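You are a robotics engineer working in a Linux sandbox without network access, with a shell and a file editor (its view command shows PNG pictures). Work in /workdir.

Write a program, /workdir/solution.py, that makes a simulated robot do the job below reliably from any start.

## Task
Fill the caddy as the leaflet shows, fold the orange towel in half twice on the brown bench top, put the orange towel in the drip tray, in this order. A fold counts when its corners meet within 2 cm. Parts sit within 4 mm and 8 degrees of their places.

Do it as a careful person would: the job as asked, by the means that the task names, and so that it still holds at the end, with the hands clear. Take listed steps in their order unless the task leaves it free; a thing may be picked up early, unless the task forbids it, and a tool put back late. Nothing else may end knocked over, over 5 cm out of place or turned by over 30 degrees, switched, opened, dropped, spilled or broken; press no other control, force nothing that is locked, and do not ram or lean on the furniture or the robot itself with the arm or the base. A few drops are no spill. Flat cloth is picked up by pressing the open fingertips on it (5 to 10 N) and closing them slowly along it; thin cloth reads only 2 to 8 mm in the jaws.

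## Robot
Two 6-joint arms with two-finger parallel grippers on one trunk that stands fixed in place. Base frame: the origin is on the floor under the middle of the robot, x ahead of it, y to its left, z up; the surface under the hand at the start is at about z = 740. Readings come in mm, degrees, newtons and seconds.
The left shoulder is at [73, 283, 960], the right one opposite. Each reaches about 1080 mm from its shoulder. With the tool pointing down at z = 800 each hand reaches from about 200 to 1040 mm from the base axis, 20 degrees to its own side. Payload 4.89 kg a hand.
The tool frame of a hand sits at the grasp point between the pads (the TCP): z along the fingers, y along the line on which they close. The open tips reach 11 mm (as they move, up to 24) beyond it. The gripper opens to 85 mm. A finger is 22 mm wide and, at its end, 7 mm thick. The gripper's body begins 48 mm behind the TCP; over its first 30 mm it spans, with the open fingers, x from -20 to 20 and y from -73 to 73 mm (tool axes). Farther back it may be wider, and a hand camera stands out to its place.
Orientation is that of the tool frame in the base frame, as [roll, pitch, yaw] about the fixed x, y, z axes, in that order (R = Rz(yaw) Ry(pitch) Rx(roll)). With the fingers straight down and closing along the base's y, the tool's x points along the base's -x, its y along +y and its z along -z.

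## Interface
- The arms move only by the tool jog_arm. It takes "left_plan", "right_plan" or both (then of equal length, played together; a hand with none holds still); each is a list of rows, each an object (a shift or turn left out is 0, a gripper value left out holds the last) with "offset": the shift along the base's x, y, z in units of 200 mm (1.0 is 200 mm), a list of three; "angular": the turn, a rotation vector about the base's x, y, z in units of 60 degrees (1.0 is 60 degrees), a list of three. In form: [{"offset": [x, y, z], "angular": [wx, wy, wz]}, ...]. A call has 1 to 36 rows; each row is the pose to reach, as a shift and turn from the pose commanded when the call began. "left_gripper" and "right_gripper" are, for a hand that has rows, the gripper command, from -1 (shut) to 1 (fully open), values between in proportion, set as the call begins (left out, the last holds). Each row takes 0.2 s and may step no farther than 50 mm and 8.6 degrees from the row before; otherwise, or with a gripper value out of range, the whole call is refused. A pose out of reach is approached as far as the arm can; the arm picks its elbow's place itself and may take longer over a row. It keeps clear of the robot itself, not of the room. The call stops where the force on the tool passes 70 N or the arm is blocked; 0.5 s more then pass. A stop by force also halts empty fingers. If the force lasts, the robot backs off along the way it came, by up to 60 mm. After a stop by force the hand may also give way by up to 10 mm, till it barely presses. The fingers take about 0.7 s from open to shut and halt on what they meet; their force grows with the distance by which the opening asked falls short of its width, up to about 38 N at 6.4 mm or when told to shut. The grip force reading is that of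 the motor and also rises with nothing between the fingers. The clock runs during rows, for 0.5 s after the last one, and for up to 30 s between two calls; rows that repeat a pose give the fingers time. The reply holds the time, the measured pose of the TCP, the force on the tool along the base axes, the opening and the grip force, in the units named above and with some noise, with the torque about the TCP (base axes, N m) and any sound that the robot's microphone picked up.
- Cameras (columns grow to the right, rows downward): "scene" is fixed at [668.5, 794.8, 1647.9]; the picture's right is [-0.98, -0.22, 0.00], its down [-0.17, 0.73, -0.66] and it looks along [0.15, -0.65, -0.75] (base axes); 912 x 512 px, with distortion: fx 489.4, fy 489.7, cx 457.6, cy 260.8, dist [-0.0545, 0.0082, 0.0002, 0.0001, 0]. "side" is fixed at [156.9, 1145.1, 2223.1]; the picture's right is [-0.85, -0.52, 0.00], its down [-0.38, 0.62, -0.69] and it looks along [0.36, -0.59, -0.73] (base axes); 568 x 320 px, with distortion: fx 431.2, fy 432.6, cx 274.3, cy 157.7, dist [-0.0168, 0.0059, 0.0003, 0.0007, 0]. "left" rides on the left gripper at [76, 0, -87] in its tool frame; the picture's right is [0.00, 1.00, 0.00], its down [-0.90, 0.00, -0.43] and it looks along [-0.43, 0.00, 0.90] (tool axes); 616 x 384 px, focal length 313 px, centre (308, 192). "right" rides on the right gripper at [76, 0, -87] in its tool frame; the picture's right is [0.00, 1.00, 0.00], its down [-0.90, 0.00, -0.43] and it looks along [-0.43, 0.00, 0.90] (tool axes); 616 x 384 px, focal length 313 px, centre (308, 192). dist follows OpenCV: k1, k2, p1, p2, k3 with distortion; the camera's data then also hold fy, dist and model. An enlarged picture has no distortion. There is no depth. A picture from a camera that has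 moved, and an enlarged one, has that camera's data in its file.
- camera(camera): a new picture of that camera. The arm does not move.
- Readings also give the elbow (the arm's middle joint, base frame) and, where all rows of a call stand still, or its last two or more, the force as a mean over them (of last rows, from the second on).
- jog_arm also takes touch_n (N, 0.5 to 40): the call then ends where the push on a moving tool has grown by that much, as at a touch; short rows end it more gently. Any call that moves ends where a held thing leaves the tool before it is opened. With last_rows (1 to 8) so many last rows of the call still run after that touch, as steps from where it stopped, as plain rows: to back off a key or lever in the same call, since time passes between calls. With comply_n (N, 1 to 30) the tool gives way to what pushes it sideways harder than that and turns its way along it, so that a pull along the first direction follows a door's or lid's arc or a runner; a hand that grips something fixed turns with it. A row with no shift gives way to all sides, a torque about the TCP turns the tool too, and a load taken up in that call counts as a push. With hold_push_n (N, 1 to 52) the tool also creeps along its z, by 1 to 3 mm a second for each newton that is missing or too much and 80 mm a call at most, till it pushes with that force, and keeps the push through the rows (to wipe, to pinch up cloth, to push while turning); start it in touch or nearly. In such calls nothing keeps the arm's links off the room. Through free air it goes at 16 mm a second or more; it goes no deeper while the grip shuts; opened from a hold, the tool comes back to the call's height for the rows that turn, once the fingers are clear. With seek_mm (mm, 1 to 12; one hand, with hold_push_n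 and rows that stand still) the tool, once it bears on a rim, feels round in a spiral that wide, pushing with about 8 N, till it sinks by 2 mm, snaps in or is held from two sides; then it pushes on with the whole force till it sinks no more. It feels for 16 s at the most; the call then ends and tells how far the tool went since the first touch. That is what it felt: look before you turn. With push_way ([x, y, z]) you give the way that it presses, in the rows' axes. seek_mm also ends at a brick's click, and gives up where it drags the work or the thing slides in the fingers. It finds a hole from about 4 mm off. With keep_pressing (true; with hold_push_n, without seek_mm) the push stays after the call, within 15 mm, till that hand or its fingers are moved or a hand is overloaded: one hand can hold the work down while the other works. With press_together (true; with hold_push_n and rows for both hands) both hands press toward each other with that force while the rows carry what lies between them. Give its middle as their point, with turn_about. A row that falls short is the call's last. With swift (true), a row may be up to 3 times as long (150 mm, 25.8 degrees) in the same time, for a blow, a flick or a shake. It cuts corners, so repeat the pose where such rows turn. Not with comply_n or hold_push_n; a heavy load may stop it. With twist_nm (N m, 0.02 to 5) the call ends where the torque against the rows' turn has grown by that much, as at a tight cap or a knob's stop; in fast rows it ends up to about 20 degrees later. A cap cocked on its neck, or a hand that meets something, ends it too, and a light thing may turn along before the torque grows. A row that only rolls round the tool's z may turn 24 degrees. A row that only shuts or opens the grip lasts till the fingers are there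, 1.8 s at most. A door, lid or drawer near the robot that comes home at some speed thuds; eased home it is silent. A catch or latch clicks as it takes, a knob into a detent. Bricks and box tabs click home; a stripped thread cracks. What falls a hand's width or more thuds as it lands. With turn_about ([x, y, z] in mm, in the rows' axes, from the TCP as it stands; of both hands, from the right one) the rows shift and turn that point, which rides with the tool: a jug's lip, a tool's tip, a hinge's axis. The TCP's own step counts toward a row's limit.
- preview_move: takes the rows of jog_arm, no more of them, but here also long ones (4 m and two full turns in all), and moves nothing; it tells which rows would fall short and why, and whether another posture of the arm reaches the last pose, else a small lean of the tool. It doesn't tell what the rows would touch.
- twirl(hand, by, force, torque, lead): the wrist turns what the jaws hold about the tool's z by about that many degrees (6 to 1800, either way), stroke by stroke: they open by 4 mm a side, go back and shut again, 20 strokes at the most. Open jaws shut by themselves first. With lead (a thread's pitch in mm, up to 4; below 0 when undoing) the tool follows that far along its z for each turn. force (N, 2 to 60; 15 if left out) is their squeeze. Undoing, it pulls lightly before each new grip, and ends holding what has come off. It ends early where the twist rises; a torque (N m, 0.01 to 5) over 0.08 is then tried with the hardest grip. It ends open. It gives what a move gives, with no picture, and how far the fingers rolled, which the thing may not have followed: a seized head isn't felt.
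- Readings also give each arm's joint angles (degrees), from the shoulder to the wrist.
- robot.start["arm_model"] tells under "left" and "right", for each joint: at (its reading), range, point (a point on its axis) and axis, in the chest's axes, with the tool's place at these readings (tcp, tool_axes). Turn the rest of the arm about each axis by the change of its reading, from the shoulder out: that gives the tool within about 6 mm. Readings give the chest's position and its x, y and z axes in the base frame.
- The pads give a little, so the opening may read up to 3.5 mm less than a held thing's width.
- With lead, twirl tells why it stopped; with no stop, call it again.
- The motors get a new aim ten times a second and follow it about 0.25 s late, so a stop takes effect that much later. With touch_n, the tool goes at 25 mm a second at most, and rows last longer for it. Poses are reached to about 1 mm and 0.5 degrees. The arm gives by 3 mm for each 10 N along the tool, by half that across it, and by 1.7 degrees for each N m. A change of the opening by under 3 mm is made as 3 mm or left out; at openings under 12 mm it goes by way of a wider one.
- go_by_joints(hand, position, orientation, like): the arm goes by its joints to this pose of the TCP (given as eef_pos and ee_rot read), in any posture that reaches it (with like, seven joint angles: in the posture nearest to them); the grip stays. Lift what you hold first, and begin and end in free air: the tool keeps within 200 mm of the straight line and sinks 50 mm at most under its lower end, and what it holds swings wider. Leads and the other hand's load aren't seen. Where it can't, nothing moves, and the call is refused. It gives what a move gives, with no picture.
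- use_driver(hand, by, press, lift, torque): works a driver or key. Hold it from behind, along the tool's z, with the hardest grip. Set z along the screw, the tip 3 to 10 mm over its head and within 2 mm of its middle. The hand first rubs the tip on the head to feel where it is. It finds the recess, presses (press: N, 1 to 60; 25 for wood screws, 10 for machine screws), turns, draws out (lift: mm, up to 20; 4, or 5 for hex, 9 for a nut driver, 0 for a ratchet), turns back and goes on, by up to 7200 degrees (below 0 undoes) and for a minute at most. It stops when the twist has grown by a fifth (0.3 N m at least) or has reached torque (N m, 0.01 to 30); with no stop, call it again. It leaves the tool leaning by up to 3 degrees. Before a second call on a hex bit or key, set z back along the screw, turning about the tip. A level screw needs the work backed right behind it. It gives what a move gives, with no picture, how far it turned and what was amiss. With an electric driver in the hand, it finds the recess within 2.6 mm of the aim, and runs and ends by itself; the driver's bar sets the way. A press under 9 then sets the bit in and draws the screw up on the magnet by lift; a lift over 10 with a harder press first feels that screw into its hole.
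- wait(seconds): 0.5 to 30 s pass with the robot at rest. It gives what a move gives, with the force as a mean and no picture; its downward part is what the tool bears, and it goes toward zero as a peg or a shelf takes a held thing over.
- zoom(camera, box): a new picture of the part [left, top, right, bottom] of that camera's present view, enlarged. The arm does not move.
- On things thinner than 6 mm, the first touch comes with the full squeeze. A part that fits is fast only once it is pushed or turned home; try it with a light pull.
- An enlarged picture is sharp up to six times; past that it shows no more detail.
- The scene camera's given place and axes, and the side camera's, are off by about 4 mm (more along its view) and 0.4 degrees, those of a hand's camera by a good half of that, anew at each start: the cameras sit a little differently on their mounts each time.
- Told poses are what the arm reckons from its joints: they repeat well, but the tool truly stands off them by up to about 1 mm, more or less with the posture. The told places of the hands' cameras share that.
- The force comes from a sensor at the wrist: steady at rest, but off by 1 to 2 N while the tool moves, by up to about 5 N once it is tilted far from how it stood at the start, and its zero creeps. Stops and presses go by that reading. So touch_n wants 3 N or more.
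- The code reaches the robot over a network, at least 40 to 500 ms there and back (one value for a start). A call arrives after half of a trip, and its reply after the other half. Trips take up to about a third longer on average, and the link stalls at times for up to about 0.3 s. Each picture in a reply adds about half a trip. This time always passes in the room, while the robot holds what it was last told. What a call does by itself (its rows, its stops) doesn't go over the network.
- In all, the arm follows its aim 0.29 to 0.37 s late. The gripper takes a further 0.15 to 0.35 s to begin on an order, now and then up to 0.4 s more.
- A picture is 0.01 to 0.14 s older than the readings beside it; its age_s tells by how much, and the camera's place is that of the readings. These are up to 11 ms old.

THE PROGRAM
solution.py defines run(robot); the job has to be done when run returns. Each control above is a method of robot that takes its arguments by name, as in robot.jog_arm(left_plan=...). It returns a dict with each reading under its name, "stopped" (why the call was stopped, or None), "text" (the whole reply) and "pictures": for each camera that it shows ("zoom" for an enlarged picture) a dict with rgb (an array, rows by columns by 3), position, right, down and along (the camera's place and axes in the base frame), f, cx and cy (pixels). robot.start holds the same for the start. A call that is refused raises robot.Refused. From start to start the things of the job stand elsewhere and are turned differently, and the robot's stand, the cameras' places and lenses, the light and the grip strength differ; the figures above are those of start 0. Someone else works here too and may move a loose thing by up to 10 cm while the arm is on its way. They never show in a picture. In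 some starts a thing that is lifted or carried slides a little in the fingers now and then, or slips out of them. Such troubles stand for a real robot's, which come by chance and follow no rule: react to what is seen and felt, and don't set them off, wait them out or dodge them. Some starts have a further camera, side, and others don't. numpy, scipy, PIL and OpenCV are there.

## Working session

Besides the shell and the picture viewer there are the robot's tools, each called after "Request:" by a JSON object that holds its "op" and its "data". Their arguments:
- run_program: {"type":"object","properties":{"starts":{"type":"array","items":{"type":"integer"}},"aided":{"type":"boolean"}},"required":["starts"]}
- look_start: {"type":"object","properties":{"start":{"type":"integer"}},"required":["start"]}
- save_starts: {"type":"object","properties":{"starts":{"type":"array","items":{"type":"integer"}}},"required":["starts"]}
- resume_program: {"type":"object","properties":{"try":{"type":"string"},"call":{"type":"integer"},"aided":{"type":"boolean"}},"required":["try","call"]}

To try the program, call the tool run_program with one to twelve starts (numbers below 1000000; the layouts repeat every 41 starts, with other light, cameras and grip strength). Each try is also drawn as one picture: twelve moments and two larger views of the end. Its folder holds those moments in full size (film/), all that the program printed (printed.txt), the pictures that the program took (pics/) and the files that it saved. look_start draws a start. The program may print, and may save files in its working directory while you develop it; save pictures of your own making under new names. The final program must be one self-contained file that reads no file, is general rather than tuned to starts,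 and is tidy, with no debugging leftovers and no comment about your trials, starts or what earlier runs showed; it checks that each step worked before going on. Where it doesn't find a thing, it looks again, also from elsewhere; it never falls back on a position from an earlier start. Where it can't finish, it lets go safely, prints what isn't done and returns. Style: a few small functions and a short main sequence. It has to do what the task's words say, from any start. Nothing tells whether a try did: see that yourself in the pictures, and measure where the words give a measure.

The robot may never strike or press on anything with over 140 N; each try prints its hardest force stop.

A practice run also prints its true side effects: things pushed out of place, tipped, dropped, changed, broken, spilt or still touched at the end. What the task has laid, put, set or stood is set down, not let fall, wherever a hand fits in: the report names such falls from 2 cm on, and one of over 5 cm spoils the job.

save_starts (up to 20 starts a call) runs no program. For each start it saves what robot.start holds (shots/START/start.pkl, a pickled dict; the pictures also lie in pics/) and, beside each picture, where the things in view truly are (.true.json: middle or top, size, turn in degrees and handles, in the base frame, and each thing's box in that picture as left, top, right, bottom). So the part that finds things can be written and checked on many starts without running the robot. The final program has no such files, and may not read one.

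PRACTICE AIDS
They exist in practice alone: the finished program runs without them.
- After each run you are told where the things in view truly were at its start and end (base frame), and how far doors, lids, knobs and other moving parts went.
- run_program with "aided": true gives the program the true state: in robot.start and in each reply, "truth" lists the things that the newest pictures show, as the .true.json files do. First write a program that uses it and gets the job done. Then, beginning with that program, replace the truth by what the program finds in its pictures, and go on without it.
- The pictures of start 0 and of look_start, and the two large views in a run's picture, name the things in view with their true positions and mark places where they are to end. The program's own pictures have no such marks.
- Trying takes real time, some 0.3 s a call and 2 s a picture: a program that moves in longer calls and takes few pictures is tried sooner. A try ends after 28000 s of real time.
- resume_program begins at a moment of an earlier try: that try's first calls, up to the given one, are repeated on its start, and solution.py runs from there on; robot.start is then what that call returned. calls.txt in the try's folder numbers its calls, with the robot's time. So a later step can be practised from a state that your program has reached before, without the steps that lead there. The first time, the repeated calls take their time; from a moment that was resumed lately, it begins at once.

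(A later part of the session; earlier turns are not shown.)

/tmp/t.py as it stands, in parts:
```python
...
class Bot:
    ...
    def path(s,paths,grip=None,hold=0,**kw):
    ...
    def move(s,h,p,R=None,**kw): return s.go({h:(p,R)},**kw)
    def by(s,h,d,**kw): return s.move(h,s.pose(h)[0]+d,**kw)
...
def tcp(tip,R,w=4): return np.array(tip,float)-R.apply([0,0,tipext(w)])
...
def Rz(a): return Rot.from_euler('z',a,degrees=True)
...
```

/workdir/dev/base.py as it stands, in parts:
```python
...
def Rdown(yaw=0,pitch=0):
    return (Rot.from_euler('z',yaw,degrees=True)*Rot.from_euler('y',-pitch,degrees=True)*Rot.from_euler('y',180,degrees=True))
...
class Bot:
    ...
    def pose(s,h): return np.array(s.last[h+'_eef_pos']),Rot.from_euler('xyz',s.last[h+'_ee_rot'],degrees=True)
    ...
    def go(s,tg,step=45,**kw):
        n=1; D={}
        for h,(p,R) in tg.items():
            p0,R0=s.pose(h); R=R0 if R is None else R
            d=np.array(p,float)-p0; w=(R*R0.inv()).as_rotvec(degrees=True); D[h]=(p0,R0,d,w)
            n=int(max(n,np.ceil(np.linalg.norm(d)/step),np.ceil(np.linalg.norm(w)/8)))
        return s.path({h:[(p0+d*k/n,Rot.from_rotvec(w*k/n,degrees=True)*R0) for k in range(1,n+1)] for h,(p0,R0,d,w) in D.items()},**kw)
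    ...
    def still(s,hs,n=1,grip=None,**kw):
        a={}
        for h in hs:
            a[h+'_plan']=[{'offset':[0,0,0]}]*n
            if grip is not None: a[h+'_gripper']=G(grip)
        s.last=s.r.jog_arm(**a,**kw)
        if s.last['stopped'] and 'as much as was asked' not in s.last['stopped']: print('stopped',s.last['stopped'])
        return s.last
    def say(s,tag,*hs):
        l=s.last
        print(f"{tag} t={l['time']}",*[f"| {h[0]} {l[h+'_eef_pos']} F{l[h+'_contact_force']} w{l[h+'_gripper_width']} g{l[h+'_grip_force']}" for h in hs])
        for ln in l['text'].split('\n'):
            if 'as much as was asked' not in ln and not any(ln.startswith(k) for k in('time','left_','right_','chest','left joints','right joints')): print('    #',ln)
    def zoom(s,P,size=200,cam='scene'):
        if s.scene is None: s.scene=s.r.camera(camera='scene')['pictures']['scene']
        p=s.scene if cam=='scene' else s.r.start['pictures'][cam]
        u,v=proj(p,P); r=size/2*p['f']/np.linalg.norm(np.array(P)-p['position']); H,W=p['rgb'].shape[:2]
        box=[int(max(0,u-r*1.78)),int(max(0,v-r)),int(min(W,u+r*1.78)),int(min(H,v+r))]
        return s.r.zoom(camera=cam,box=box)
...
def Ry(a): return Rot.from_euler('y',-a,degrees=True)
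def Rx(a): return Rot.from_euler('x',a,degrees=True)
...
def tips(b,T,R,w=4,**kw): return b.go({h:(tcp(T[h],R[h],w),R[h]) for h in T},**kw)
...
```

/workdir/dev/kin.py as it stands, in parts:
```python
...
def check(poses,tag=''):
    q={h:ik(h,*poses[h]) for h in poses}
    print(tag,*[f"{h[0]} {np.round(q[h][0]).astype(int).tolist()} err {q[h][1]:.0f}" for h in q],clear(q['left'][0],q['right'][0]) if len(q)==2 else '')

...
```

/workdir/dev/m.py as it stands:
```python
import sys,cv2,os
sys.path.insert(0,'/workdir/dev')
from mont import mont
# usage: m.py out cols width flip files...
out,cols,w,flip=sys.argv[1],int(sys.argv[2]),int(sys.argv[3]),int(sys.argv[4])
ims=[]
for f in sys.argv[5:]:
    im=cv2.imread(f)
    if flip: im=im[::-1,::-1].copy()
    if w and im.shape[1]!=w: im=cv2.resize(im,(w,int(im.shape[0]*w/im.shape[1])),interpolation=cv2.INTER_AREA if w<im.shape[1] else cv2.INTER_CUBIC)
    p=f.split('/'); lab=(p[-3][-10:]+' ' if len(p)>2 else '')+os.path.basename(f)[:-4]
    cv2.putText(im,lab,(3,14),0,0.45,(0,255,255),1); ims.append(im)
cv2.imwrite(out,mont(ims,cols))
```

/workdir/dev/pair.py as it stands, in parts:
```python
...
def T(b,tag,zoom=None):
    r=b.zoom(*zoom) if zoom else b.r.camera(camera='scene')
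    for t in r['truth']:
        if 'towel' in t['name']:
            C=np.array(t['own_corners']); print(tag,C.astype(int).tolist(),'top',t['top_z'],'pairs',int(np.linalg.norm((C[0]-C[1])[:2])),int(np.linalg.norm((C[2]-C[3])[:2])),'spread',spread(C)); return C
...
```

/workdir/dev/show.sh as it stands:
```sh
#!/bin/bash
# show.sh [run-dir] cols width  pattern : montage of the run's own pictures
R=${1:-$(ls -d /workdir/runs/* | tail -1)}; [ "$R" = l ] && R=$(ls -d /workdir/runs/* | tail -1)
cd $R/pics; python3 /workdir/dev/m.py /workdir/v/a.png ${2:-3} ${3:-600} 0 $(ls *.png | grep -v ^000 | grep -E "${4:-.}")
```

Request:
{"op": "resume_program", "data": {"try": "019_start12", "call": 15, "aided": true}}

```text
start 12: the program crashed; ended at 48 s after 11 calls; force stops 0; side effects: none; picture: runs/023_start12/film.png
truly, at the start (base frame, mm): mains filter middle [935.0, 248.0, 767.0], turned -50.0 degrees; grease tub middle [850.0, 507.0, 759.0], turned -89.0 degrees; blanking cap middle [845.0, 281.0, 750.0], turned -83.0 degrees; door catch middle [937.0, 321.0, 754.0], turned -82.0 degrees; sealed bearing middle [843.0, 349.0, 747.0], turned -67.0 degrees; thermostat middle [1050.0, 487.0, 755.0], turned -91.0 degrees; tape reel middle [989.0, 395.0, 748.0], turned -101.0 degrees; motor brush middle [840.0, 449.0, 754.0], turned -99.0 degrees; orange towel middle [805.0, -15.0, 744.0], its own corners [[671.0, -225.0, 743.0], [944.0, -225.0, 743.0], [953.0, 192.0, 743.0], [657.0, 194.0, 744.0]], 99% lying open; brown bench top top [960.0, 0.0, 740.0], turned -90.0 degrees; drip top [898.0, -391.0, 744.0], turned -77.0 degrees; spares caddy middle [710.0, 370.0, 748.0], turned -90.0 degrees; drip tray middle [898.0, -391.0, 752.0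], turned -77.0 degrees
truly, at the end (base frame, mm): mains filter middle [935.0, 248.0, 767.0], turned -50.0 degrees; grease tub middle [850.0, 507.0, 759.0], turned -89.0 degrees; blanking cap middle [845.0, 281.0, 750.0], turned -83.0 degrees; door catch middle [937.0, 321.0, 754.0], turned -82.0 degrees; sealed bearing middle [843.0, 349.0, 747.0], turned -67.0 degrees; thermostat middle [1050.0, 487.0, 755.0], turned -91.0 degrees; tape reel middle [989.0, 395.0, 748.0], turned -101.0 degrees; motor brush middle [840.0, 449.0, 754.0], turned -99.0 degrees; orange towel middle [697.0, 4.0, 746.0], its own corners [[631.0, -203.0, 749.0], [631.0, -201.0, 743.0], [630.0, 205.0, 745.0], [637.0, 194.0, 752.0]], 49% lying open; brown bench top top [960.0, 0.0, 740.0], turned -90.0 degrees; drip top [898.0, -391.0, 744.0], turned -77.0 degrees; spares caddy middle [710.0, 370.0, 748.0], turned -90.0 degrees
f1 [[634, -220, 749], [634, -218, 743], [632, 200, 744], [630, 197, 750]] top 764.0 pairs 2 3 spread 420.0
shut t=45.8 | r [693.9, 159.6, 770.4] F[0.7, -0.5, 8.2] w16.3 g4.7
shut [[631, -203, 749], [631, -201, 743], [639, 193, 743], [636, 191, 750]] top 768.0 pairs 2 3 spread 396.1
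stopped stopped in row 4 (right hand): the held thing left the tool; the commanded pose is now the measured one
0.6 [[631, -203, 749], [631, -201, 743], [630, 205, 745], [637, 194, 752]] top 775.0 pairs 2 13 spread 408.0
Traceback (most recent call last):
  File "solution.py", line 234, in run
    C=T(b,'f1'); C=endfold(b,C)
                   ~~~~~~~^^^^^
  File "solution.py", line 227, in endfold
    b.path({h:[pt(f) for f in np.linspace(f0,f1,15)[1:]]}); T(b,f1,([700,-80,790],260))
    ~~~~~~^^^^^^^^^^^^^^^^^^^^^^^^^^^^^^^^^^^^^^^^^^^^^^^^
  File "solution.py", line 20, in path
    s.last=s.r.jog_arm(**a,**kw)
           ~~~~~~~~~~~^^^^^^^^^^
Refused: row 1 steps farther than a row can; nothing moved
```

```bash
cd /workdir && bash dev/show.sh l 3 600 zoom
```

```text
(no output)
```

View /workdir/v/a.png

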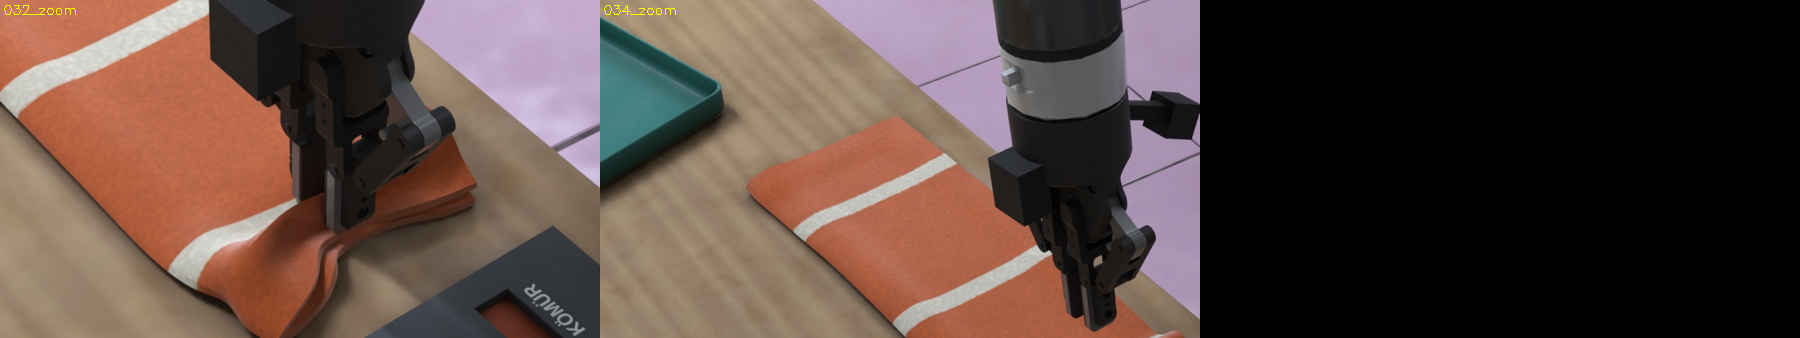

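```bash
cd /workdir && tail -5 runs/022_start12/calls.txt; cat >> dev/pair.py <<'EOF'
def jog(b,C,deep=4,block=True):
    xo=(C[0][0]+C[3][0])/2; yc=C[:,1].min()
    R={'left':Rdown(-90,0),'right':Rdown(90,0)}
    R['right']=Rx(12)*Ry(10)*R['right']; R['left']=Rx(-12)*R['left']
    Tp={'left':np.array([xo+165,yc-5,757.]),'right':np.array([xo-40,yc-12,743.5])}
    tips(b,{h:Tp[h]+[0,0,60] for h in H},R,grip=0)
    tips(b,{'right':Tp['right'],'left':Tp['left']+[0,0,15]},R,hold=1)
    b.still(['left'],8,hold_push_n=2,keep_pressing=True); b.say('hold','left')
    T(b,'before',([xo+20,yc,755],120))
    tips(b,{'right':Tp['right']+[33+deep,0,0]},R,step=5,hold=1); b.say('in','right')
    T(b,'pushed',([xo+20,yc,755],120))
    tips(b,{'right':Tp['right']},R,step=10)
    T(b,'back')
    b.go({h:(b.pose(h)[0]+[0,0,60],None) for h in H},step=15)
    b.go({'left':([650,300,950],Rdown(-45)),'right':([650,-300,950],Rdown(45))})
    return T(b,'jogged',([710,-15,750],220))
EOF
cat dev/base.py dev/pair.py > solution.py; cat >> solution.py <<'EOF'
def run(robot):
    b=Bot(robot)
    C=T(b,'f2'); C=jog(b,C)
EOF
```

```text
30 60.4 s jog_arm
31 61.9 s jog_arm
32 64.4 s jog_arm
33 64.5 s zoom
34 64.6 s zoom
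```

Request:
{"op": "resume_program", "data": {"try": "022_start12", "call": 33, "aided": true}}

```text
start 12: the program ran to its end; ended at 80 s after 13 calls; force stops 0; side effects: none; picture: runs/024_start12/film.png
truly, at the start (base frame, mm): mains filter middle [935.0, 248.0, 767.0], turned -50.0 degrees; grease tub middle [850.0, 507.0, 759.0], turned -89.0 degrees; blanking cap middle [845.0, 281.0, 750.0], turned -83.0 degrees; door catch middle [937.0, 321.0, 754.0], turned -82.0 degrees; sealed bearing middle [843.0, 349.0, 747.0], turned -67.0 degrees; thermostat middle [1050.0, 487.0, 755.0], turned -91.0 degrees; tape reel middle [989.0, 395.0, 748.0], turned -101.0 degrees; motor brush middle [840.0, 449.0, 754.0], turned -99.0 degrees; orange towel middle [805.0, -15.0, 744.0], its own corners [[671.0, -225.0, 743.0], [944.0, -225.0, 743.0], [953.0, 192.0, 743.0], [657.0, 194.0, 744.0]], 99% lying open; brown bench top top [960.0, 0.0, 740.0], turned -90.0 degrees; drip top [898.0, -391.0, 744.0], turned -77.0 degrees; spares caddy middle [710.0, 370.0, 748.0], turned -90.0 degrees; drip tray middle [898.0, -391.0, 752.0], turned -77.0 degrees
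truly, at the end (base frame, mm): mains filter middle [935.0, 248.0, 767.0], turned -50.0 degrees; grease tub middle [850.0, 507.0, 759.0], turned -89.0 degrees; blanking cap middle [845.0, 281.0, 750.0], turned -83.0 degrees; door catch middle [937.0, 321.0, 754.0], turned -82.0 degrees; sealed bearing middle [843.0, 349.0, 747.0], turned -67.0 degrees; thermostat middle [1050.0, 487.0, 755.0], turned -91.0 degrees; tape reel middle [989.0, 395.0, 748.0], turned -101.0 degrees; motor brush middle [840.0, 449.0, 754.0], turned -99.0 degrees; orange towel middle [715.0, -6.0, 752.0], its own corners [[615.0, 61.0, 758.0], [605.0, 44.0, 748.0], [607.0, 49.0, 743.0], [625.0, 57.0, 743.0]], 26% lying open; brown bench top top [960.0, 0.0, 740.0], turned -90.0 degrees; drip top [898.0, -391.0, 744.0], turned -77.0 degrees; spares caddy middle [710.0, 370.0, 748.0], turned -90.0 degrees; drip tray middle [898.0, -391.0, 752.0], turned -77.0 degrees
f2 [[614, 60, 757], [601, 44, 750], [604, 50, 743], [623, 57, 743]] top 775.0 pairs 20 20 spread 25.6
hold t=71.0 | l [784.0, 42.4, 789.2] F[0.6, 0.0, -0.1] w0.0 g17.6
before [[614, 60, 757], [601, 44, 750], [604, 50, 743], [623, 57, 743]] top 775.0 pairs 20 20 spread 25.6
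in t=73.8 | r [611.0, 27.5, 766.5] F[-0.6, 0.3, 0.6] w0.0 g16.3
pushed [[622, 60, 772], [624, 44, 749], [623, 51, 743], [629, 56, 744]] top 776.0 pairs 16 7 spread 16.1
back [[615, 61, 758], [605, 44, 748], [607, 49, 743], [625, 57, 743]] top 775.0 pairs 19 19 spread 23.9
jogged [[615, 61, 758], [605, 44, 748], [607, 49, 743], [625, 57, 743]] top 775.0 pairs 19 19 spread 23.9
```

```bash
cd /workdir && bash dev/show.sh l 3 600 zoom
```

```text
(no output)
```

View /workdir/v/a.png

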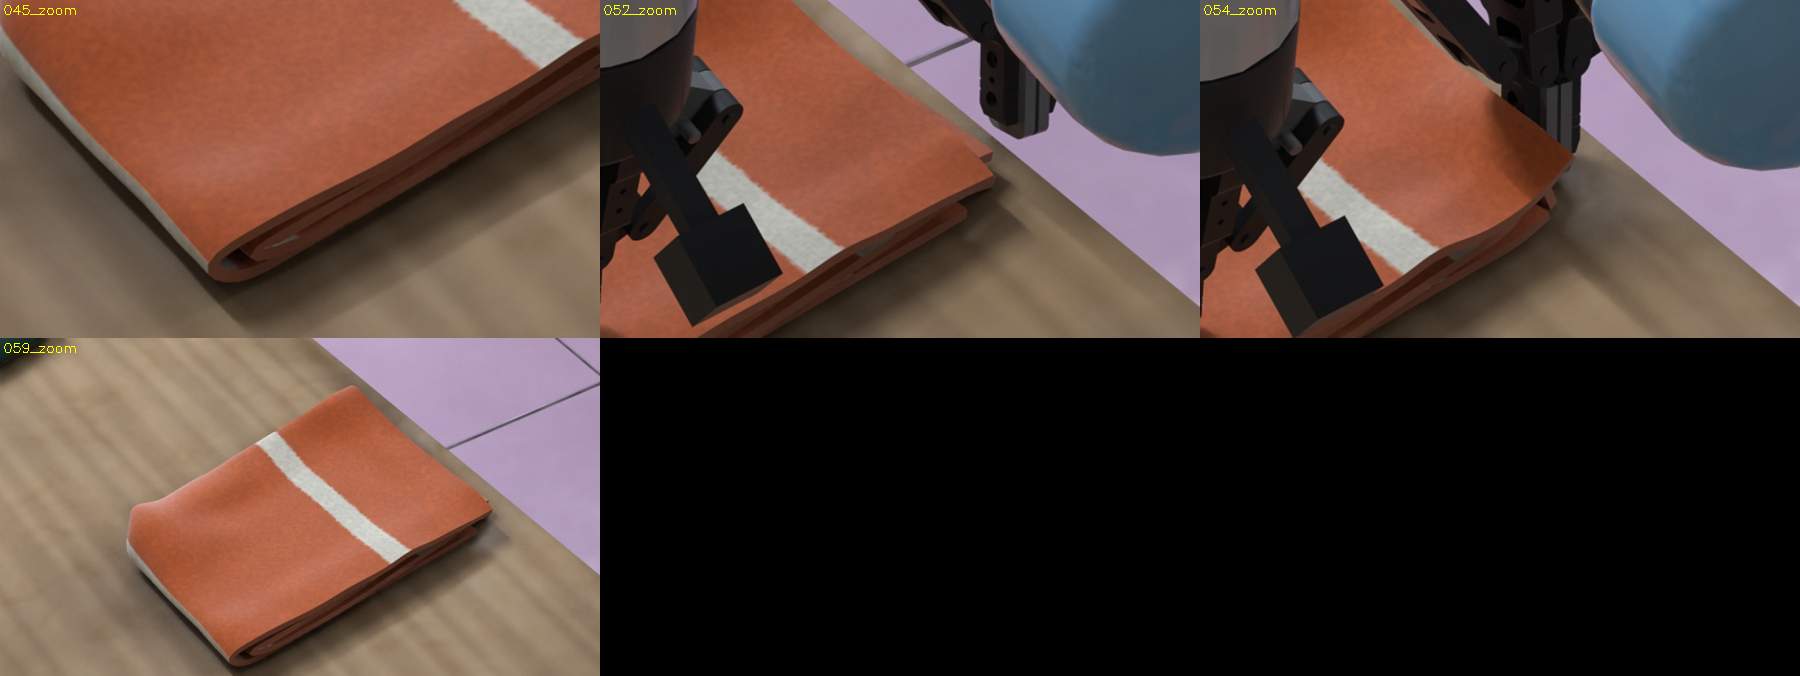

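```bash
cd /workdir && cat >> dev/pair.py <<'EOF'
def stripframe(C):
    A,B=(C[0]+C[1])/2,(C[2]+C[3])/2; phi=np.degrees(np.arctan2(B[1]-A[1],B[0]-A[0]))
    return (A+B)/2+Rz(phi).apply([0,-73,0]),phi
def turn1(b,C,to=(778,-25),push=5):
    h='right'; M,phi=stripframe(C); R=Rdown(phi-90)
    b.go({'left':([600,450,1000],Rdown()),'right':([700,-50,900],R)},grip=85)
    b.move(h,tcp(M+[0,0,12],R,85),R,hold=1)
    b.still([h],8,hold_push_n=push); b.say('press',h)
    p=b.pose(h)[0]
    key=lambda f:(np.array([np.interp(f,[0,.5,.8,1],[p[0],to[0]+15,to[0]+15,to[0]]),p[1]+(to[1]-p[1])*f,p[2]]),Rdown(phi-90-phi*min(1,f/.85)))
    b.path({h:[key(f) for f in np.linspace(0,1,25)[1:]]},hold_push_n=push); b.say('turned',h)
    b.by(h,[0,0,60])
    return T(b,'turned',([760,-25,750],330))
EOF
cat dev/base.py dev/pair.py > solution.py; cat >> solution.py <<'EOF'
def run(robot):
    b=Bot(robot)
    C=T(b,'f1'); C=turn1(b,C)
EOF
cat dev/base.py dev/pair.py dev/kin.py > /tmp/t.py; cat >> /tmp/t.py <<'EOF'
for yaw in(-90,90):
  for P,l in(([590,-25,747],90),([590,-25,747],75),([590,-25,850],60),([600,-25,1150],10),([540,-25,1100],0),([800,-25,950],0),([620,-25,765],70)):
    R=Ry(l)*Rdown(yaw); check({'right':(tcp(P,R),R)},f'{yaw} {P} {l}')
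EOF
python3 /tmp/t.py
```

```text
-90 [590, -25, 747] 90 r [40, 80, 95, 264, 130, 90] err 0 
-90 [590, -25, 747] 75 r [39, 69, 106, 246, 128, 102] err 0 
-90 [590, -25, 850] 60 r [37, 43, 118, 215, 122, 111] err 0 
-90 [600, -25, 1150] 10 r [26, 18, 68, 94, 94, 116] err 0 
-90 [540, -25, 1100] 0 r [27, 16, 75, 90, 90, 117] err 0 
-90 [800, -25, 950] 0 r [19, 52, 38, 91, 90, 109] err 0 
-90 [620, -25, 765] 70 r [36, 63, 108, 236, 124, 104] err 0 
90 [590, -25, 747] 90 r [40, 80, 95, 264, 130, -90] err 0 
90 [590, -25, 747] 75 r [39, 69, 106, 246, 128, -78] err 0 
90 [590, -25, 850] 60 r [37, 43, 118, 215, 122, -69] err 0 
90 [600, -25, 1150] 10 r [26, 18, 68, 94, 94, -64] err 0 
90 [540, -25, 1100] 0 r [27, 16, 75, 90, 90, -63] err 0 
90 [800, -25, 950] 0 r [19, 52, 38, 91, 90, -71] err 0 
90 [620, -25, 765] 70 r [36, 63, 108, 236, 124, -76] err 0 
```

Request:
{"op": "resume_program", "data": {"try": "019_start12", "call": 15, "aided": true}}

```text
start 12: the program ran to its end; ended at 47 s after 8 calls; force stops 0; side effects: none; picture: runs/025_start12/film.png
truly, at the start (base frame, mm): mains filter middle [935.0, 248.0, 767.0], turned -50.0 degrees; grease tub middle [850.0, 507.0, 759.0], turned -89.0 degrees; blanking cap middle [845.0, 281.0, 750.0], turned -83.0 degrees; door catch middle [937.0, 321.0, 754.0], turned -82.0 degrees; sealed bearing middle [843.0, 349.0, 747.0], turned -67.0 degrees; thermostat middle [1050.0, 487.0, 755.0], turned -91.0 degrees; tape reel middle [989.0, 395.0, 748.0], turned -101.0 degrees; motor brush middle [840.0, 449.0, 754.0], turned -99.0 degrees; orange towel middle [805.0, -15.0, 744.0], its own corners [[671.0, -225.0, 743.0], [944.0, -225.0, 743.0], [953.0, 192.0, 743.0], [657.0, 194.0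, 744.0]], 99% lying open; brown bench top top [960.0, 0.0, 740.0], turned -90.0 degrees; drip top [898.0, -391.0, 744.0], turned -77.0 degrees; spares caddy middle [710.0, 370.0, 748.0], turned -90.0 degrees; drip tray middle [898.0, -391.0, 752.0], turned -77.0 degrees
truly, at the end (base frame, mm): mains filter middle [935.0, 248.0, 767.0], turned -50.0 degrees; grease tub middle [850.0, 507.0, 759.0], turned -89.0 degrees; blanking cap middle [845.0, 281.0, 750.0], turned -83.0 degrees; door catch middle [937.0, 321.0, 754.0], turned -82.0 degrees; sealed bearing middle [843.0, 349.0, 747.0], turned -67.0 degrees; thermostat middle [1050.0, 487.0, 755.0], turned -91.0 degrees; tape reel middle [989.0, 395.0, 748.0], turned -101.0 degrees; motor brush middle [840.0, 449.0, 754.0], turned -99.0 degrees; orange towel middle [785.0, -18.0, 746.0], its own corners [[575.0, -28.0, 748.0], [577.0, -28.0, 743.0], [958.0, 99.0, 744.0], [955.0, 101.0, 750.0]], 48% lying open; brown bench top top [960.0, 0.0, 740.0], turned -90.0 degrees; drip top [898.0, -391.0, 744.0], turned -77.0 degrees; spares caddy middle [710.0, 370.0, 748.0], turned -90.0 degrees; drip tray middle [898.0, -391.0, 752.0], turned -77.0 degrees; leaflet middle [1176.0, 195.0, 873.0], turned -101.0 degrees
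f1 [[634, -220, 749], [634, -218, 743], [632, 200, 744], [630, 197, 750]] top 764.0 pairs 2 3 spread 420.0
press t=39.8 | r [705.5, -9.3, 757.8] F[-1.4, -0.3, 4.4] w85.6 g0.9
turned t=45.3 | r [779.1, -25.1, 757.0] F[2.2, 0.5, 4.8] w86.4 g1.8
turned [[575, -28, 748], [577, -28, 743], [958, 99, 744], [955, 101, 750]] top 771.0 pairs 2 3 spread 403.5
```

```bash
cd /workdir && bash dev/show.sh l 2 912 zoom
```

```text
(no output)
```

View /workdir/v/a.png

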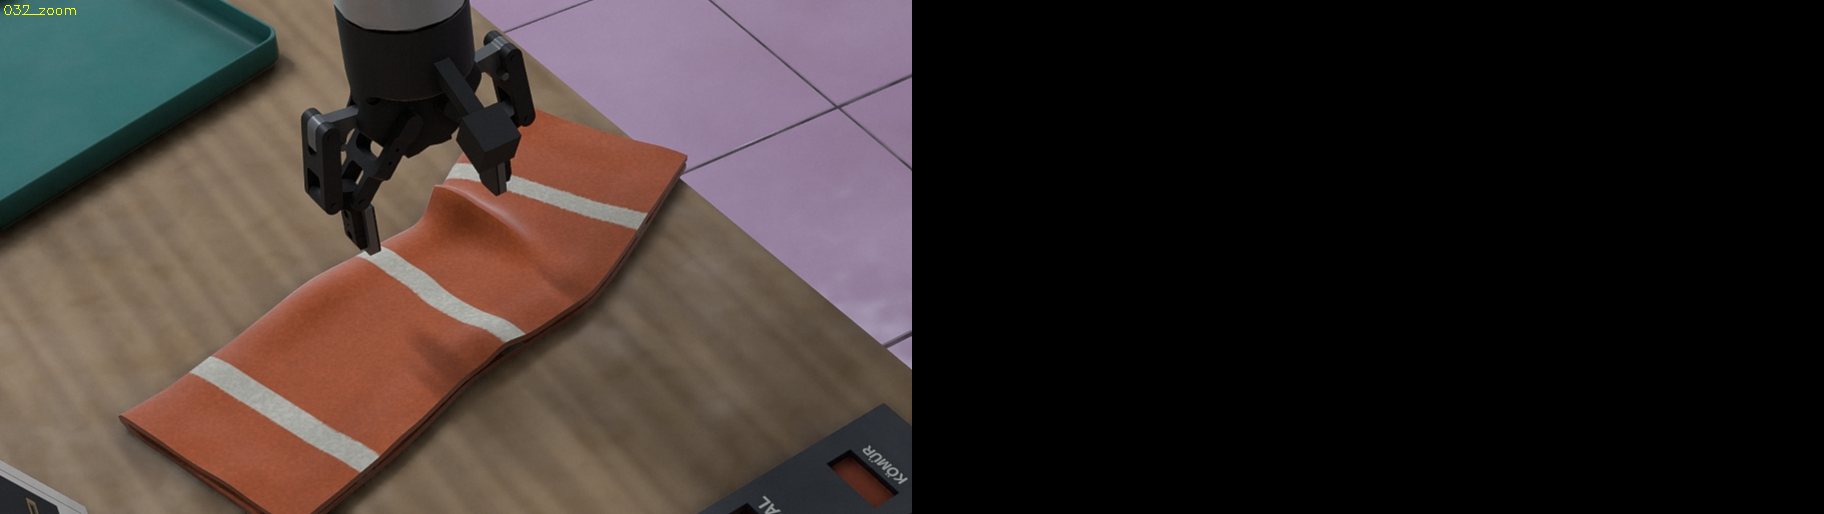

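```bash
cd /workdir && cat >> dev/pair.py <<'EOF'
def ortho(p,z,x0,x1,y0,y1,res=1.):
    X,Y=np.meshgrid(np.arange(x0,x1,res),np.arange(y0,y1,res),indexing='ij')
    d=np.stack([X,Y,np.full(X.shape,z)],-1)-p['position']; w=d@p['along']
    return cv2.remap(np.ascontiguousarray(p['rgb']),(p['cx']+p['f']*(d@p['right'])/w).astype('f4'),(p['cy']+p['f']*(d@p['down'])/w).astype('f4'),cv2.INTER_LINEAR)
def orange(im):
    f=cv2.GaussianBlur(im,(0,0),1).astype(float)+1
    return (f[...,0]/f[...,1]>1.6)&(f[...,0]/f[...,2]>1.9)&(f[...,0]>40)
def nearend(b,C):
    c=C[0]; pic=b.zoom([c[0]+40,c[1]-60,750],260)['pictures']['zoom']
    m=orange(ortho(pic,751,c[0]-80,c[0]+140,c[1]-190,c[1]+60)).astype('u1')
    n,lab,st,cen=cv2.connectedComponentsWithStats(m); k=lab[80+25,190-30]
    P=np.argwhere(lab==k)+[c[0]-80,c[1]-190]
    (u,v),(w,h),a=cv2.minAreaRect(P.astype('f4')); a=(a+45)%90-45
    Q=P@Rz(a).as_matrix()[:2,:2]; E=Rz(a).apply([np.percentile(Q[:,0],2),(Q[:,1].min()+Q[:,1].max())/2,747]); print('end',E.round(),round(a),round(w),round(h))
    return E,a
def slide(b,h,P,a0,Q,a1,z,push=5,W=85):
    R=Rdown(a0); P=np.array([P[0],P[1],z],float)
    b.move(h,tcp(P+[0,0,50],R,W),R,grip=W); b.move(h,tcp(P+[0,0,4],R,W),R,hold=1)
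    b.still([h],8,hold_push_n=push); p=b.pose(h)[0]
    b.move(h,[Q[0],Q[1],p[2]],Rdown(a1),step=8,hold_push_n=push); b.by(h,[0,0,50])
def facegrip(b,E,a,lean=75,deep=24,W=40,z=746):
    h='right'; R=Rz(a)*Ry(lean)*Rdown(-90); u=Rz(a).apply([1,0,0]); P=np.array([E[0],E[1],z])+u*deep
    b.move(h,tcp(P-u*60+[0,0,110],R),Rz(a)*Ry(35)*Rdown(-90),grip=W)
    b.move(h,tcp(P-u*50,R),R); b.r.camera(camera=h)
    b.move(h,tcp(P,R),R,step=10,hold=1)
    b.still([h],1,grip=0); b.say('grip',h); b.r.camera(camera=h)
    return P
def trace(b,h,keys,yaw=-90,step=25,hold=0,a=0):
    """keys: x,y,z,lean of the tip"""
    keys=np.array(keys,float); rows=[]
    for k0,k1 in zip(keys,keys[1:]):
        n=int(max(1,np.ceil(np.linalg.norm((k1-k0)[:3])/step),np.ceil(abs(k1[3]-k0[3])/4.5)))
        rows+=[k0+(k1-k0)*f for f in np.linspace(0,1,n+1)[1:]]
    for i in range(0,len(rows),30):
        Rs=[Rz(a)*Ry(r[3])*Rdown(yaw) for r in rows[i:i+30]]
        b.path({h:[(tcp(r[:3],R),R) for r,R in zip(rows[i:i+30],Rs)]},hold=hold if i+30>=len(rows) else 0)
        for ln in b.last['text'].split('\n'):
            if 'row' in ln: print('  #',ln[:200])
def sfold(b,P,y=-40,x0=600,lean=75):
    h='right'; Z=lambda tag,z=850,s=420:T(b,tag,([680,y,z],s))
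    trace(b,h,[[*P,lean],[P[0],P[1],800,55],[560,y,950,20],[540,y,1150,0]],hold=4); Z('hang',950,520)
    trace(b,h,[[540,y,1150,0],[540,y,1080,0],[600,y,1070,0],[740,y,1020,0],[x0+265,y,925,0]],hold=2); C=Z('laid')
    x0=C[2:,0].mean(); yy=y
    trace(b,h,[[865,y,925,0],[x0+200,y,915,10],[x0+110,y,860,40],[x0+50,y,800,65]],hold=1); C=Z('over',790,300)
    d=(C[2:].mean(0)-C[:2].mean(0)); yy=y+d[1]
    trace(b,h,[[x0+50,y,800,65],[C[2:,0].mean()+24,yy,768,75]],hold=1); C=Z('down',760,220)
    b.still([h],3,grip=18); b.by(h,[-50,0,8],step=10)
    b.move(h,[520,-200,950],Rdown(-45,20),grip=85)
    return T(b,'fold2',([700,y,750],240))
EOF
cat dev/base.py dev/pair.py > solution.py; cat >> solution.py <<'EOF'
def run(robot):
    b=Bot(robot)
    b.move('right',[750,-250,950],Rdown(-45)); C=T(b,'t'); E,a=nearend(b,C)
    slide(b,'right',E+Rz(a).apply([75,0,0]),a,[565+75,-50],0,752)
    b.move('right',[600,-250,950],Rdown(-45)); C=T(b,'sq'); E,a=nearend(b,C)
    P=facegrip(b,E,0); T(b,'gripped',([600,-40,760],220))
    sfold(b,P)
EOF
tail -2 runs/025_start12/calls.txt
```

```text
22 46.5 s camera
23 46.7 s zoom
```

Request:
{"op": "resume_program", "data": {"try": "025_start12", "call": 22, "aided": true}}

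```text
start 12: the program crashed; ended at 77 s after 21 calls; force stops 1, the hardest at 70 N; side effects: none; picture: runs/026_start12/film.png
truly, at the start (base frame, mm): mains filter middle [935.0, 248.0, 767.0], turned -50.0 degrees; grease tub middle [850.0, 507.0, 759.0], turned -89.0 degrees; blanking cap middle [845.0, 281.0, 750.0], turned -83.0 degrees; door catch middle [937.0, 321.0, 754.0], turned -82.0 degrees; sealed bearing middle [843.0, 349.0, 747.0], turned -67.0 degrees; thermostat middle [1050.0, 487.0, 755.0], turned -91.0 degrees; tape reel middle [989.0, 395.0, 748.0], turned -101.0 degrees; motor brush middle [840.0, 449.0, 754.0], turned -99.0 degrees; orange towel middle [805.0, -15.0, 744.0], its own corners [[671.0, -225.0, 743.0], [944.0, -225.0, 743.0], [953.0, 192.0, 743.0], [657.0, 194.0, 744.0]], 99% lying open; brown bench top top [960.0, 0.0, 740.0], turned -90.0 degrees; drip top [898.0, -391.0, 744.0], turned -77.0 degrees; spares caddy middle [710.0, 370.0, 748.0], turned -90.0 degrees; drip tray middle [898.0, -391.0, 752.0], turned -77.0 degrees
truly, at the end (base frame, mm): mains filter middle [935.0, 248.0, 767.0], turned -50.0 degrees; grease tub middle [850.0, 507.0, 759.0], turned -89.0 degrees; blanking cap middle [845.0, 281.0, 750.0], turned -83.0 degrees; door catch middle [937.0, 321.0, 754.0], turned -82.0 degrees; sealed bearing middle [843.0, 349.0, 747.0], turned -67.0 degrees; thermostat middle [1050.0, 487.0, 755.0], turned -91.0 degrees; tape reel middle [989.0, 395.0, 748.0], turned -101.0 degrees; motor brush middle [840.0, 449.0, 754.0], turned -99.0 degrees; orange towel middle [791.0, -14.0, 747.0], its own corners [[600.0, -2.0, 748.0], [606.0, 5.0, 743.0], [958.0, 99.0, 744.0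], [955.0, 101.0, 750.0]], 46% lying open; brown bench top top [960.0, 0.0, 740.0], turned -90.0 degrees; drip top [898.0, -391.0, 744.0], turned -77.0 degrees; spares caddy middle [710.0, 370.0, 748.0], turned -90.0 degrees; drip tray middle [898.0, -391.0, 752.0], turned -77.0 degrees
t [[575, -28, 748], [577, -28, 743], [958, 99, 744], [955, 101, 750]] top 771.0 pairs 2 3 spread 403.5
end [498. -94. 747.] 0 219 249
sq [[600, -2, 748], [606, 5, 743], [958, 99, 744], [955, 101, 750]] top 775.0 pairs 9 3 spread 372.0
end [624. -51. 747.] 15 70 140
grip t=75.0 | r [615.1, -51.0, 750.4] F[-30.8, -3.1, -3.1] w72.0 g1.1
gripped [[600, -2, 748], [606, 5, 743], [958, 99, 744], [955, 101, 750]] top 775.0 pairs 9 3 spread 372.0
stopped stopped in row 3 (right hand): the force on the tool passed its limit at 70 N (the readings are from after the stop); the commanded pose is now the measured one
  # stopped in row 3 (right hand): the force on the tool passed its limit at 70 N (the readings are from after the stop); the commanded pose is now the measured one
hang [[600, -2, 748], [606, 5, 743], [958, 99, 744], [955, 101, 750]] top 775.0 pairs 9 3 spread 372.0
Traceback (most recent call last):
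  File "solution.py", line 316, in run
    sfold(b,P)
    ~~~~~^^^^^
  File "solution.py", line 302, in sfold
    trace(b,h,[[540,y,1150,0],[540,y,1080,0],[600,y,1070,0],[740,y,1020,0],[x0+265,y,925,0]],hold=2); C=Z('laid')
    ~~~~~^^^^^^^^^^^^^^^^^^^^^^^^^^^^^^^^^^^^^^^^^^^^^^^^^^^^^^^^^^^^^^^^^^^^^^^^^^^^^^^^^^^^^^^^^^^
  File "solution.py", line 296, in trace
    b.path({h:[(tcp(r[:3],R),R) for r,R in zip(rows[i:i+30],Rs)]},hold=hold if i+30>=len(rows) else 0)
    ~~~~~~^^^^^^^^^^^^^^^^^^^^^^^^^^^^^^^^^^^^^^^^^^^^^^^^^^^^^^^^^^^^^^^^^^^^^^^^^^^^^^^^^^^^^^^^^^^^
  File "solution.py", line 20, in path
    s.last=s.r.jog_arm(**a,**kw)
           ~~~~~~~~~~~^^^^^^^^^^
Refused: row 1 steps farther than a row can; nothing moved
```

```bash
cd /workdir && bash dev/show.sh l 3 600 'zoom|right'
```

```text
(no output)
```

View /workdir/v/a.png

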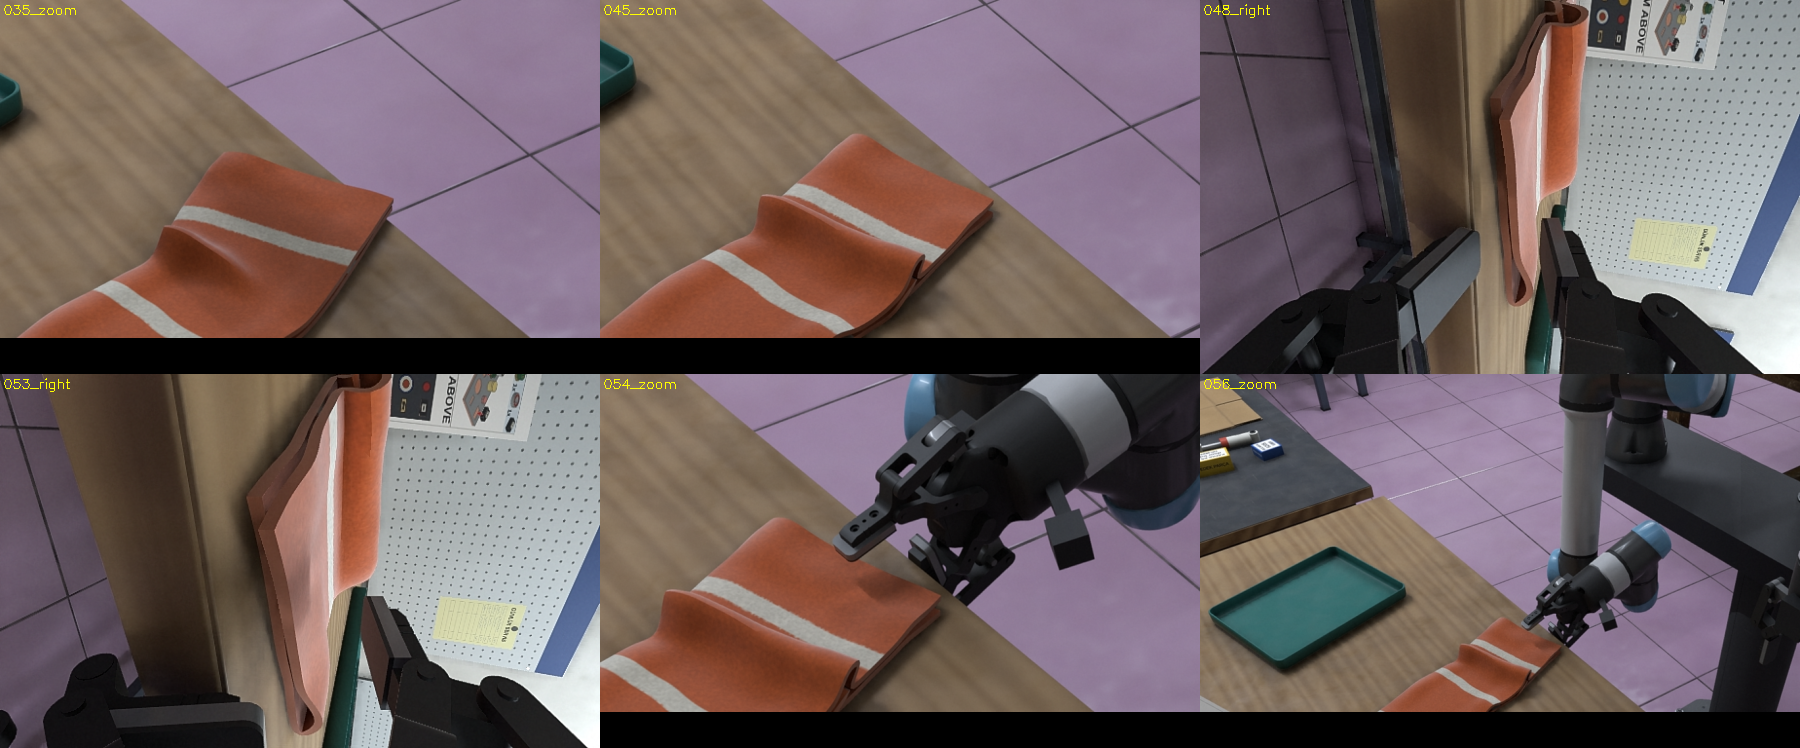

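```bash
cd /workdir && cat > dev/col.py <<'EOF'
import pickle,json,numpy as np,cv2
def pr(p,P):
    d=np.array(P,float)-p['position']; z=d@p['along']
    x,y=d@p['right']/z,d@p['down']/z
    if 'dist' in p:
        k=p['dist']; r=x*x+y*y; s=1+k[0]*r+k[1]*r*r; x*=s;y*=s
    return p['cx']+p['f']*x,p['cy']+p.get('fy',p['f'])*y
for i in range(0,30):
    s=pickle.load(open(f'shots/{i}/start.pkl','rb')); out=f'{i:2d}'
    for cam in('right','left','scene'):
        p=s['pictures'][cam]; im=cv2.GaussianBlur(p['rgb'],(0,0),1).astype(float)+1
        def samp(pts):
            v=[]
            for P in pts:
                u,w=pr(p,P)
                if 0<=u<im.shape[1]-1 and 0<=w<im.shape[0]-1: v.append(im[int(w),int(u)])
            return np.median(v,0) if len(v)>5 else None
        t=samp([(x,y,746) for x in range(680,930,20) for y in range(-200,180,20)])
        b=samp([(x,y,740) for x in range(600,640,5) for y in range(-220,200,20)]+[(x,y,740) for x in range(965,1030,10) for y in range(-220,100,20)])
        f=lambda c:'      -      ' if c is None else f'{c[0]:3.0f} {c[0]/c[1]:.2f} {c[1]/c[2]:.2f}'
        out+=' | '+f(t)+' ; '+f(b)
    print(out)
EOF
python3 dev/col.py
```

```text
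 0 | 126 1.91 1.65 ; 101 1.25 1.47 | 153 1.79 1.46 ; 125 1.21 1.39 | 154 1.83 1.56 ;  68 1.00 0.94
 1 | 161 1.89 1.63 ; 131 1.24 1.45 | 188 1.80 1.48 ; 150 1.20 1.38 | 139 1.88 1.61 ; 102 1.11 1.30
 2 | 140 1.92 1.52 ; 109 1.21 1.38 | 159 1.81 1.44 ;  31 1.07 0.94 | 152 1.71 1.33 ; 106 1.15 1.24
 3 | 145 1.96 1.57 ; 116 1.27 1.44 | 166 1.93 1.48 ; 135 1.25 1.33 | 197 1.99 1.62 ; 154 1.23 1.27
 4 | 169 1.88 1.48 ; 138 1.23 1.37 | 185 1.76 1.42 ; 143 1.19 1.29 | 144 2.00 1.71 ; 122 1.23 1.36
 5 | 153 1.82 1.50 ; 123 1.15 1.33 | 181 1.71 1.36 ; 151 1.17 1.28 | 143 1.74 1.46 ; 124 1.12 1.25
 6 | 159 1.94 1.71 ; 130 1.27 1.51 | 188 1.86 1.58 ; 161 1.24 1.44 |  57 0.92 1.35 ; 108 1.12 1.33
 7 | 127 1.95 1.62 ; 102 1.24 1.44 | 171 1.86 1.46 ; 140 1.23 1.36 | 140 2.06 1.66 ; 111 1.31 1.47
 8 | 141 1.86 1.43 ; 114 1.22 1.37 | 187 1.80 1.33 ;  38 1.06 0.95 | 151 1.76 1.32 ;  77 0.99 1.01
 9 | 163 1.90 1.59 ; 132 1.21 1.40 | 164 1.76 1.45 ; 136 1.15 1.29 | 113 1.64 1.60 ;  80 0.96 1.14
10 | 153 1.96 1.56 ; 124 1.26 1.42 | 187 1.75 1.41 ; 154 1.17 1.33 | 150 1.90 1.61 ; 118 1.19 1.34
11 | 154 1.88 1.61 ; 125 1.21 1.45 | 179 1.85 1.54 ; 141 1.23 1.44 | 146 2.00 1.74 ; 122 1.23 1.38
12 | 152 1.83 1.51 ; 120 1.19 1.33 | 185 1.76 1.36 ; 155 1.17 1.26 | 162 1.76 1.35 ; 137 1.16 1.19
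13 | 128 1.83 1.46 ; 102 1.17 1.34 | 153 1.70 1.30 ; 125 1.18 1.31 | 129 1.74 1.45 ; 102 1.13 1.30
14 | 155 1.91 1.56 ; 125 1.25 1.43 |  32 0.95 0.97 ; 156 1.14 1.26 | 150 1.79 1.45 ; 126 1.18 1.27
15 | 165 1.92 1.51 ; 133 1.23 1.37 | 164 1.82 1.43 ; 134 1.20 1.27 | 163 1.72 1.32 ; 141 1.16 1.22
16 | 159 1.92 1.54 ; 129 1.25 1.45 | 174 1.79 1.45 ; 146 1.21 1.36 | 158 1.86 1.49 ; 106 1.21 1.18
17 | 176 2.00 1.60 ; 144 1.30 1.43 | 196 1.75 1.42 ; 162 1.17 1.34 | 163 1.90 1.54 ; 138 1.21 1.31
18 | 157 2.01 1.73 ; 128 1.29 1.48 | 236 1.75 1.39 ; 187 1.22 1.33 | 157 1.74 1.48 ; 135 1.12 1.26
19 | 168 1.77 1.46 ; 134 1.17 1.37 | 157 1.78 1.47 ; 131 1.16 1.28 | 124 1.85 1.52 ; 105 1.15 1.26
20 | 161 2.01 1.63 ; 131 1.30 1.49 | 197 1.89 1.49 ; 161 1.24 1.37 | 156 2.03 1.67 ; 124 1.33 1.50
21 | 156 2.00 1.59 ; 126 1.29 1.46 | 169 1.88 1.50 ; 142 1.22 1.36 | 152 1.81 1.45 ; 125 1.25 1.41
22 | 149 1.94 1.64 ; 120 1.26 1.48 | 190 1.83 1.53 ; 161 1.21 1.40 | 149 1.89 1.58 ; 116 1.23 1.32
23 | 147 1.96 1.63 ; 120 1.28 1.42 |       -       ;       -       | 154 1.86 1.57 ; 129 1.18 1.30
24 | 145 1.65 1.40 ; 117 1.05 1.28 | 161 1.71 1.32 ;  31 1.03 0.94 | 140 1.79 1.42 ; 118 1.20 1.29
25 | 145 1.96 1.64 ; 115 1.24 1.39 | 162 1.73 1.30 ; 128 1.17 1.29 | 151 1.80 1.38 ; 110 1.17 1.21
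26 | 160 1.86 1.56 ; 130 1.20 1.42 | 178 1.68 1.41 ; 148 1.13 1.33 | 136 1.70 1.43 ; 107 1.18 1.42
27 | 132 1.91 1.60 ; 103 1.21 1.42 | 197 1.82 1.46 ; 158 1.22 1.35 |  50 0.83 1.15 ; 106 1.14 1.26
28 | 166 2.02 1.64 ; 134 1.29 1.40 | 172 1.89 1.57 ; 123 1.27 1.49 | 135 1.90 1.51 ; 115 1.25 1.35
29 | 147 1.99 1.61 ; 120 1.30 1.45 | 197 1.82 1.44 ; 156 1.23 1.32 | 157 1.99 1.68 ; 133 1.22 1.31
```

```bash
cd /workdir && cat >> dev/pair.py <<'EOF'
def orange(im):
    f=cv2.GaussianBlur(im,(0,0),1).astype(float)+1
    return (f[...,0]/f[...,1]>1.45)&(f[...,0]/f[...,2]>1.6)&(f[...,0]>40)
def nearend(b,C):
    c=C[0]; pic=b.zoom([c[0]+40,c[1]-60,750],260)['pictures']['zoom']
    m=orange(ortho(pic,751,c[0]-80,c[0]+140,c[1]-190,c[1]+60)).astype('u1')
    n,lab,st,cen=cv2.connectedComponentsWithStats(m); k=min((i for i in range(1,n) if st[i,4]>2000),key=lambda i:cen[i][1])
    P=np.argwhere(lab==k)+[c[0]-80,c[1]-190]
    (u,v),(w,h),a=cv2.minAreaRect(P.astype('f4')); a=(a+45)%90-45
    Q=P@Rz(a).as_matrix()[:2,:2]; E=Rz(a).apply([np.percentile(Q[:,0],4),(Q[:,1].min()+Q[:,1].max())/2,747]); print('end',E.round(),round(a),round(w),round(h))
    return E,a
EOF
cat dev/base.py dev/pair.py > solution.py; cat >> solution.py <<'EOF'
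def run(robot):
    b=Bot(robot)
    b.move('right',[750,-250,950],Rdown(-45)); C=T(b,'t'); E,a=nearend(b,C)
    slide(b,'right',E+Rz(a).apply([75,0,0]),a,[565+75,-50],0,752)
    b.move('right',[600,-250,950],Rdown(-45)); C=T(b,'sq'); E,a=nearend(b,C)
    E[0]=min(E[0],567)
    P=facegrip(b,E,0); T(b,'gripped',([600,-40,760],220))
    sfold(b,P)
EOF
```

```text
(no output)
```

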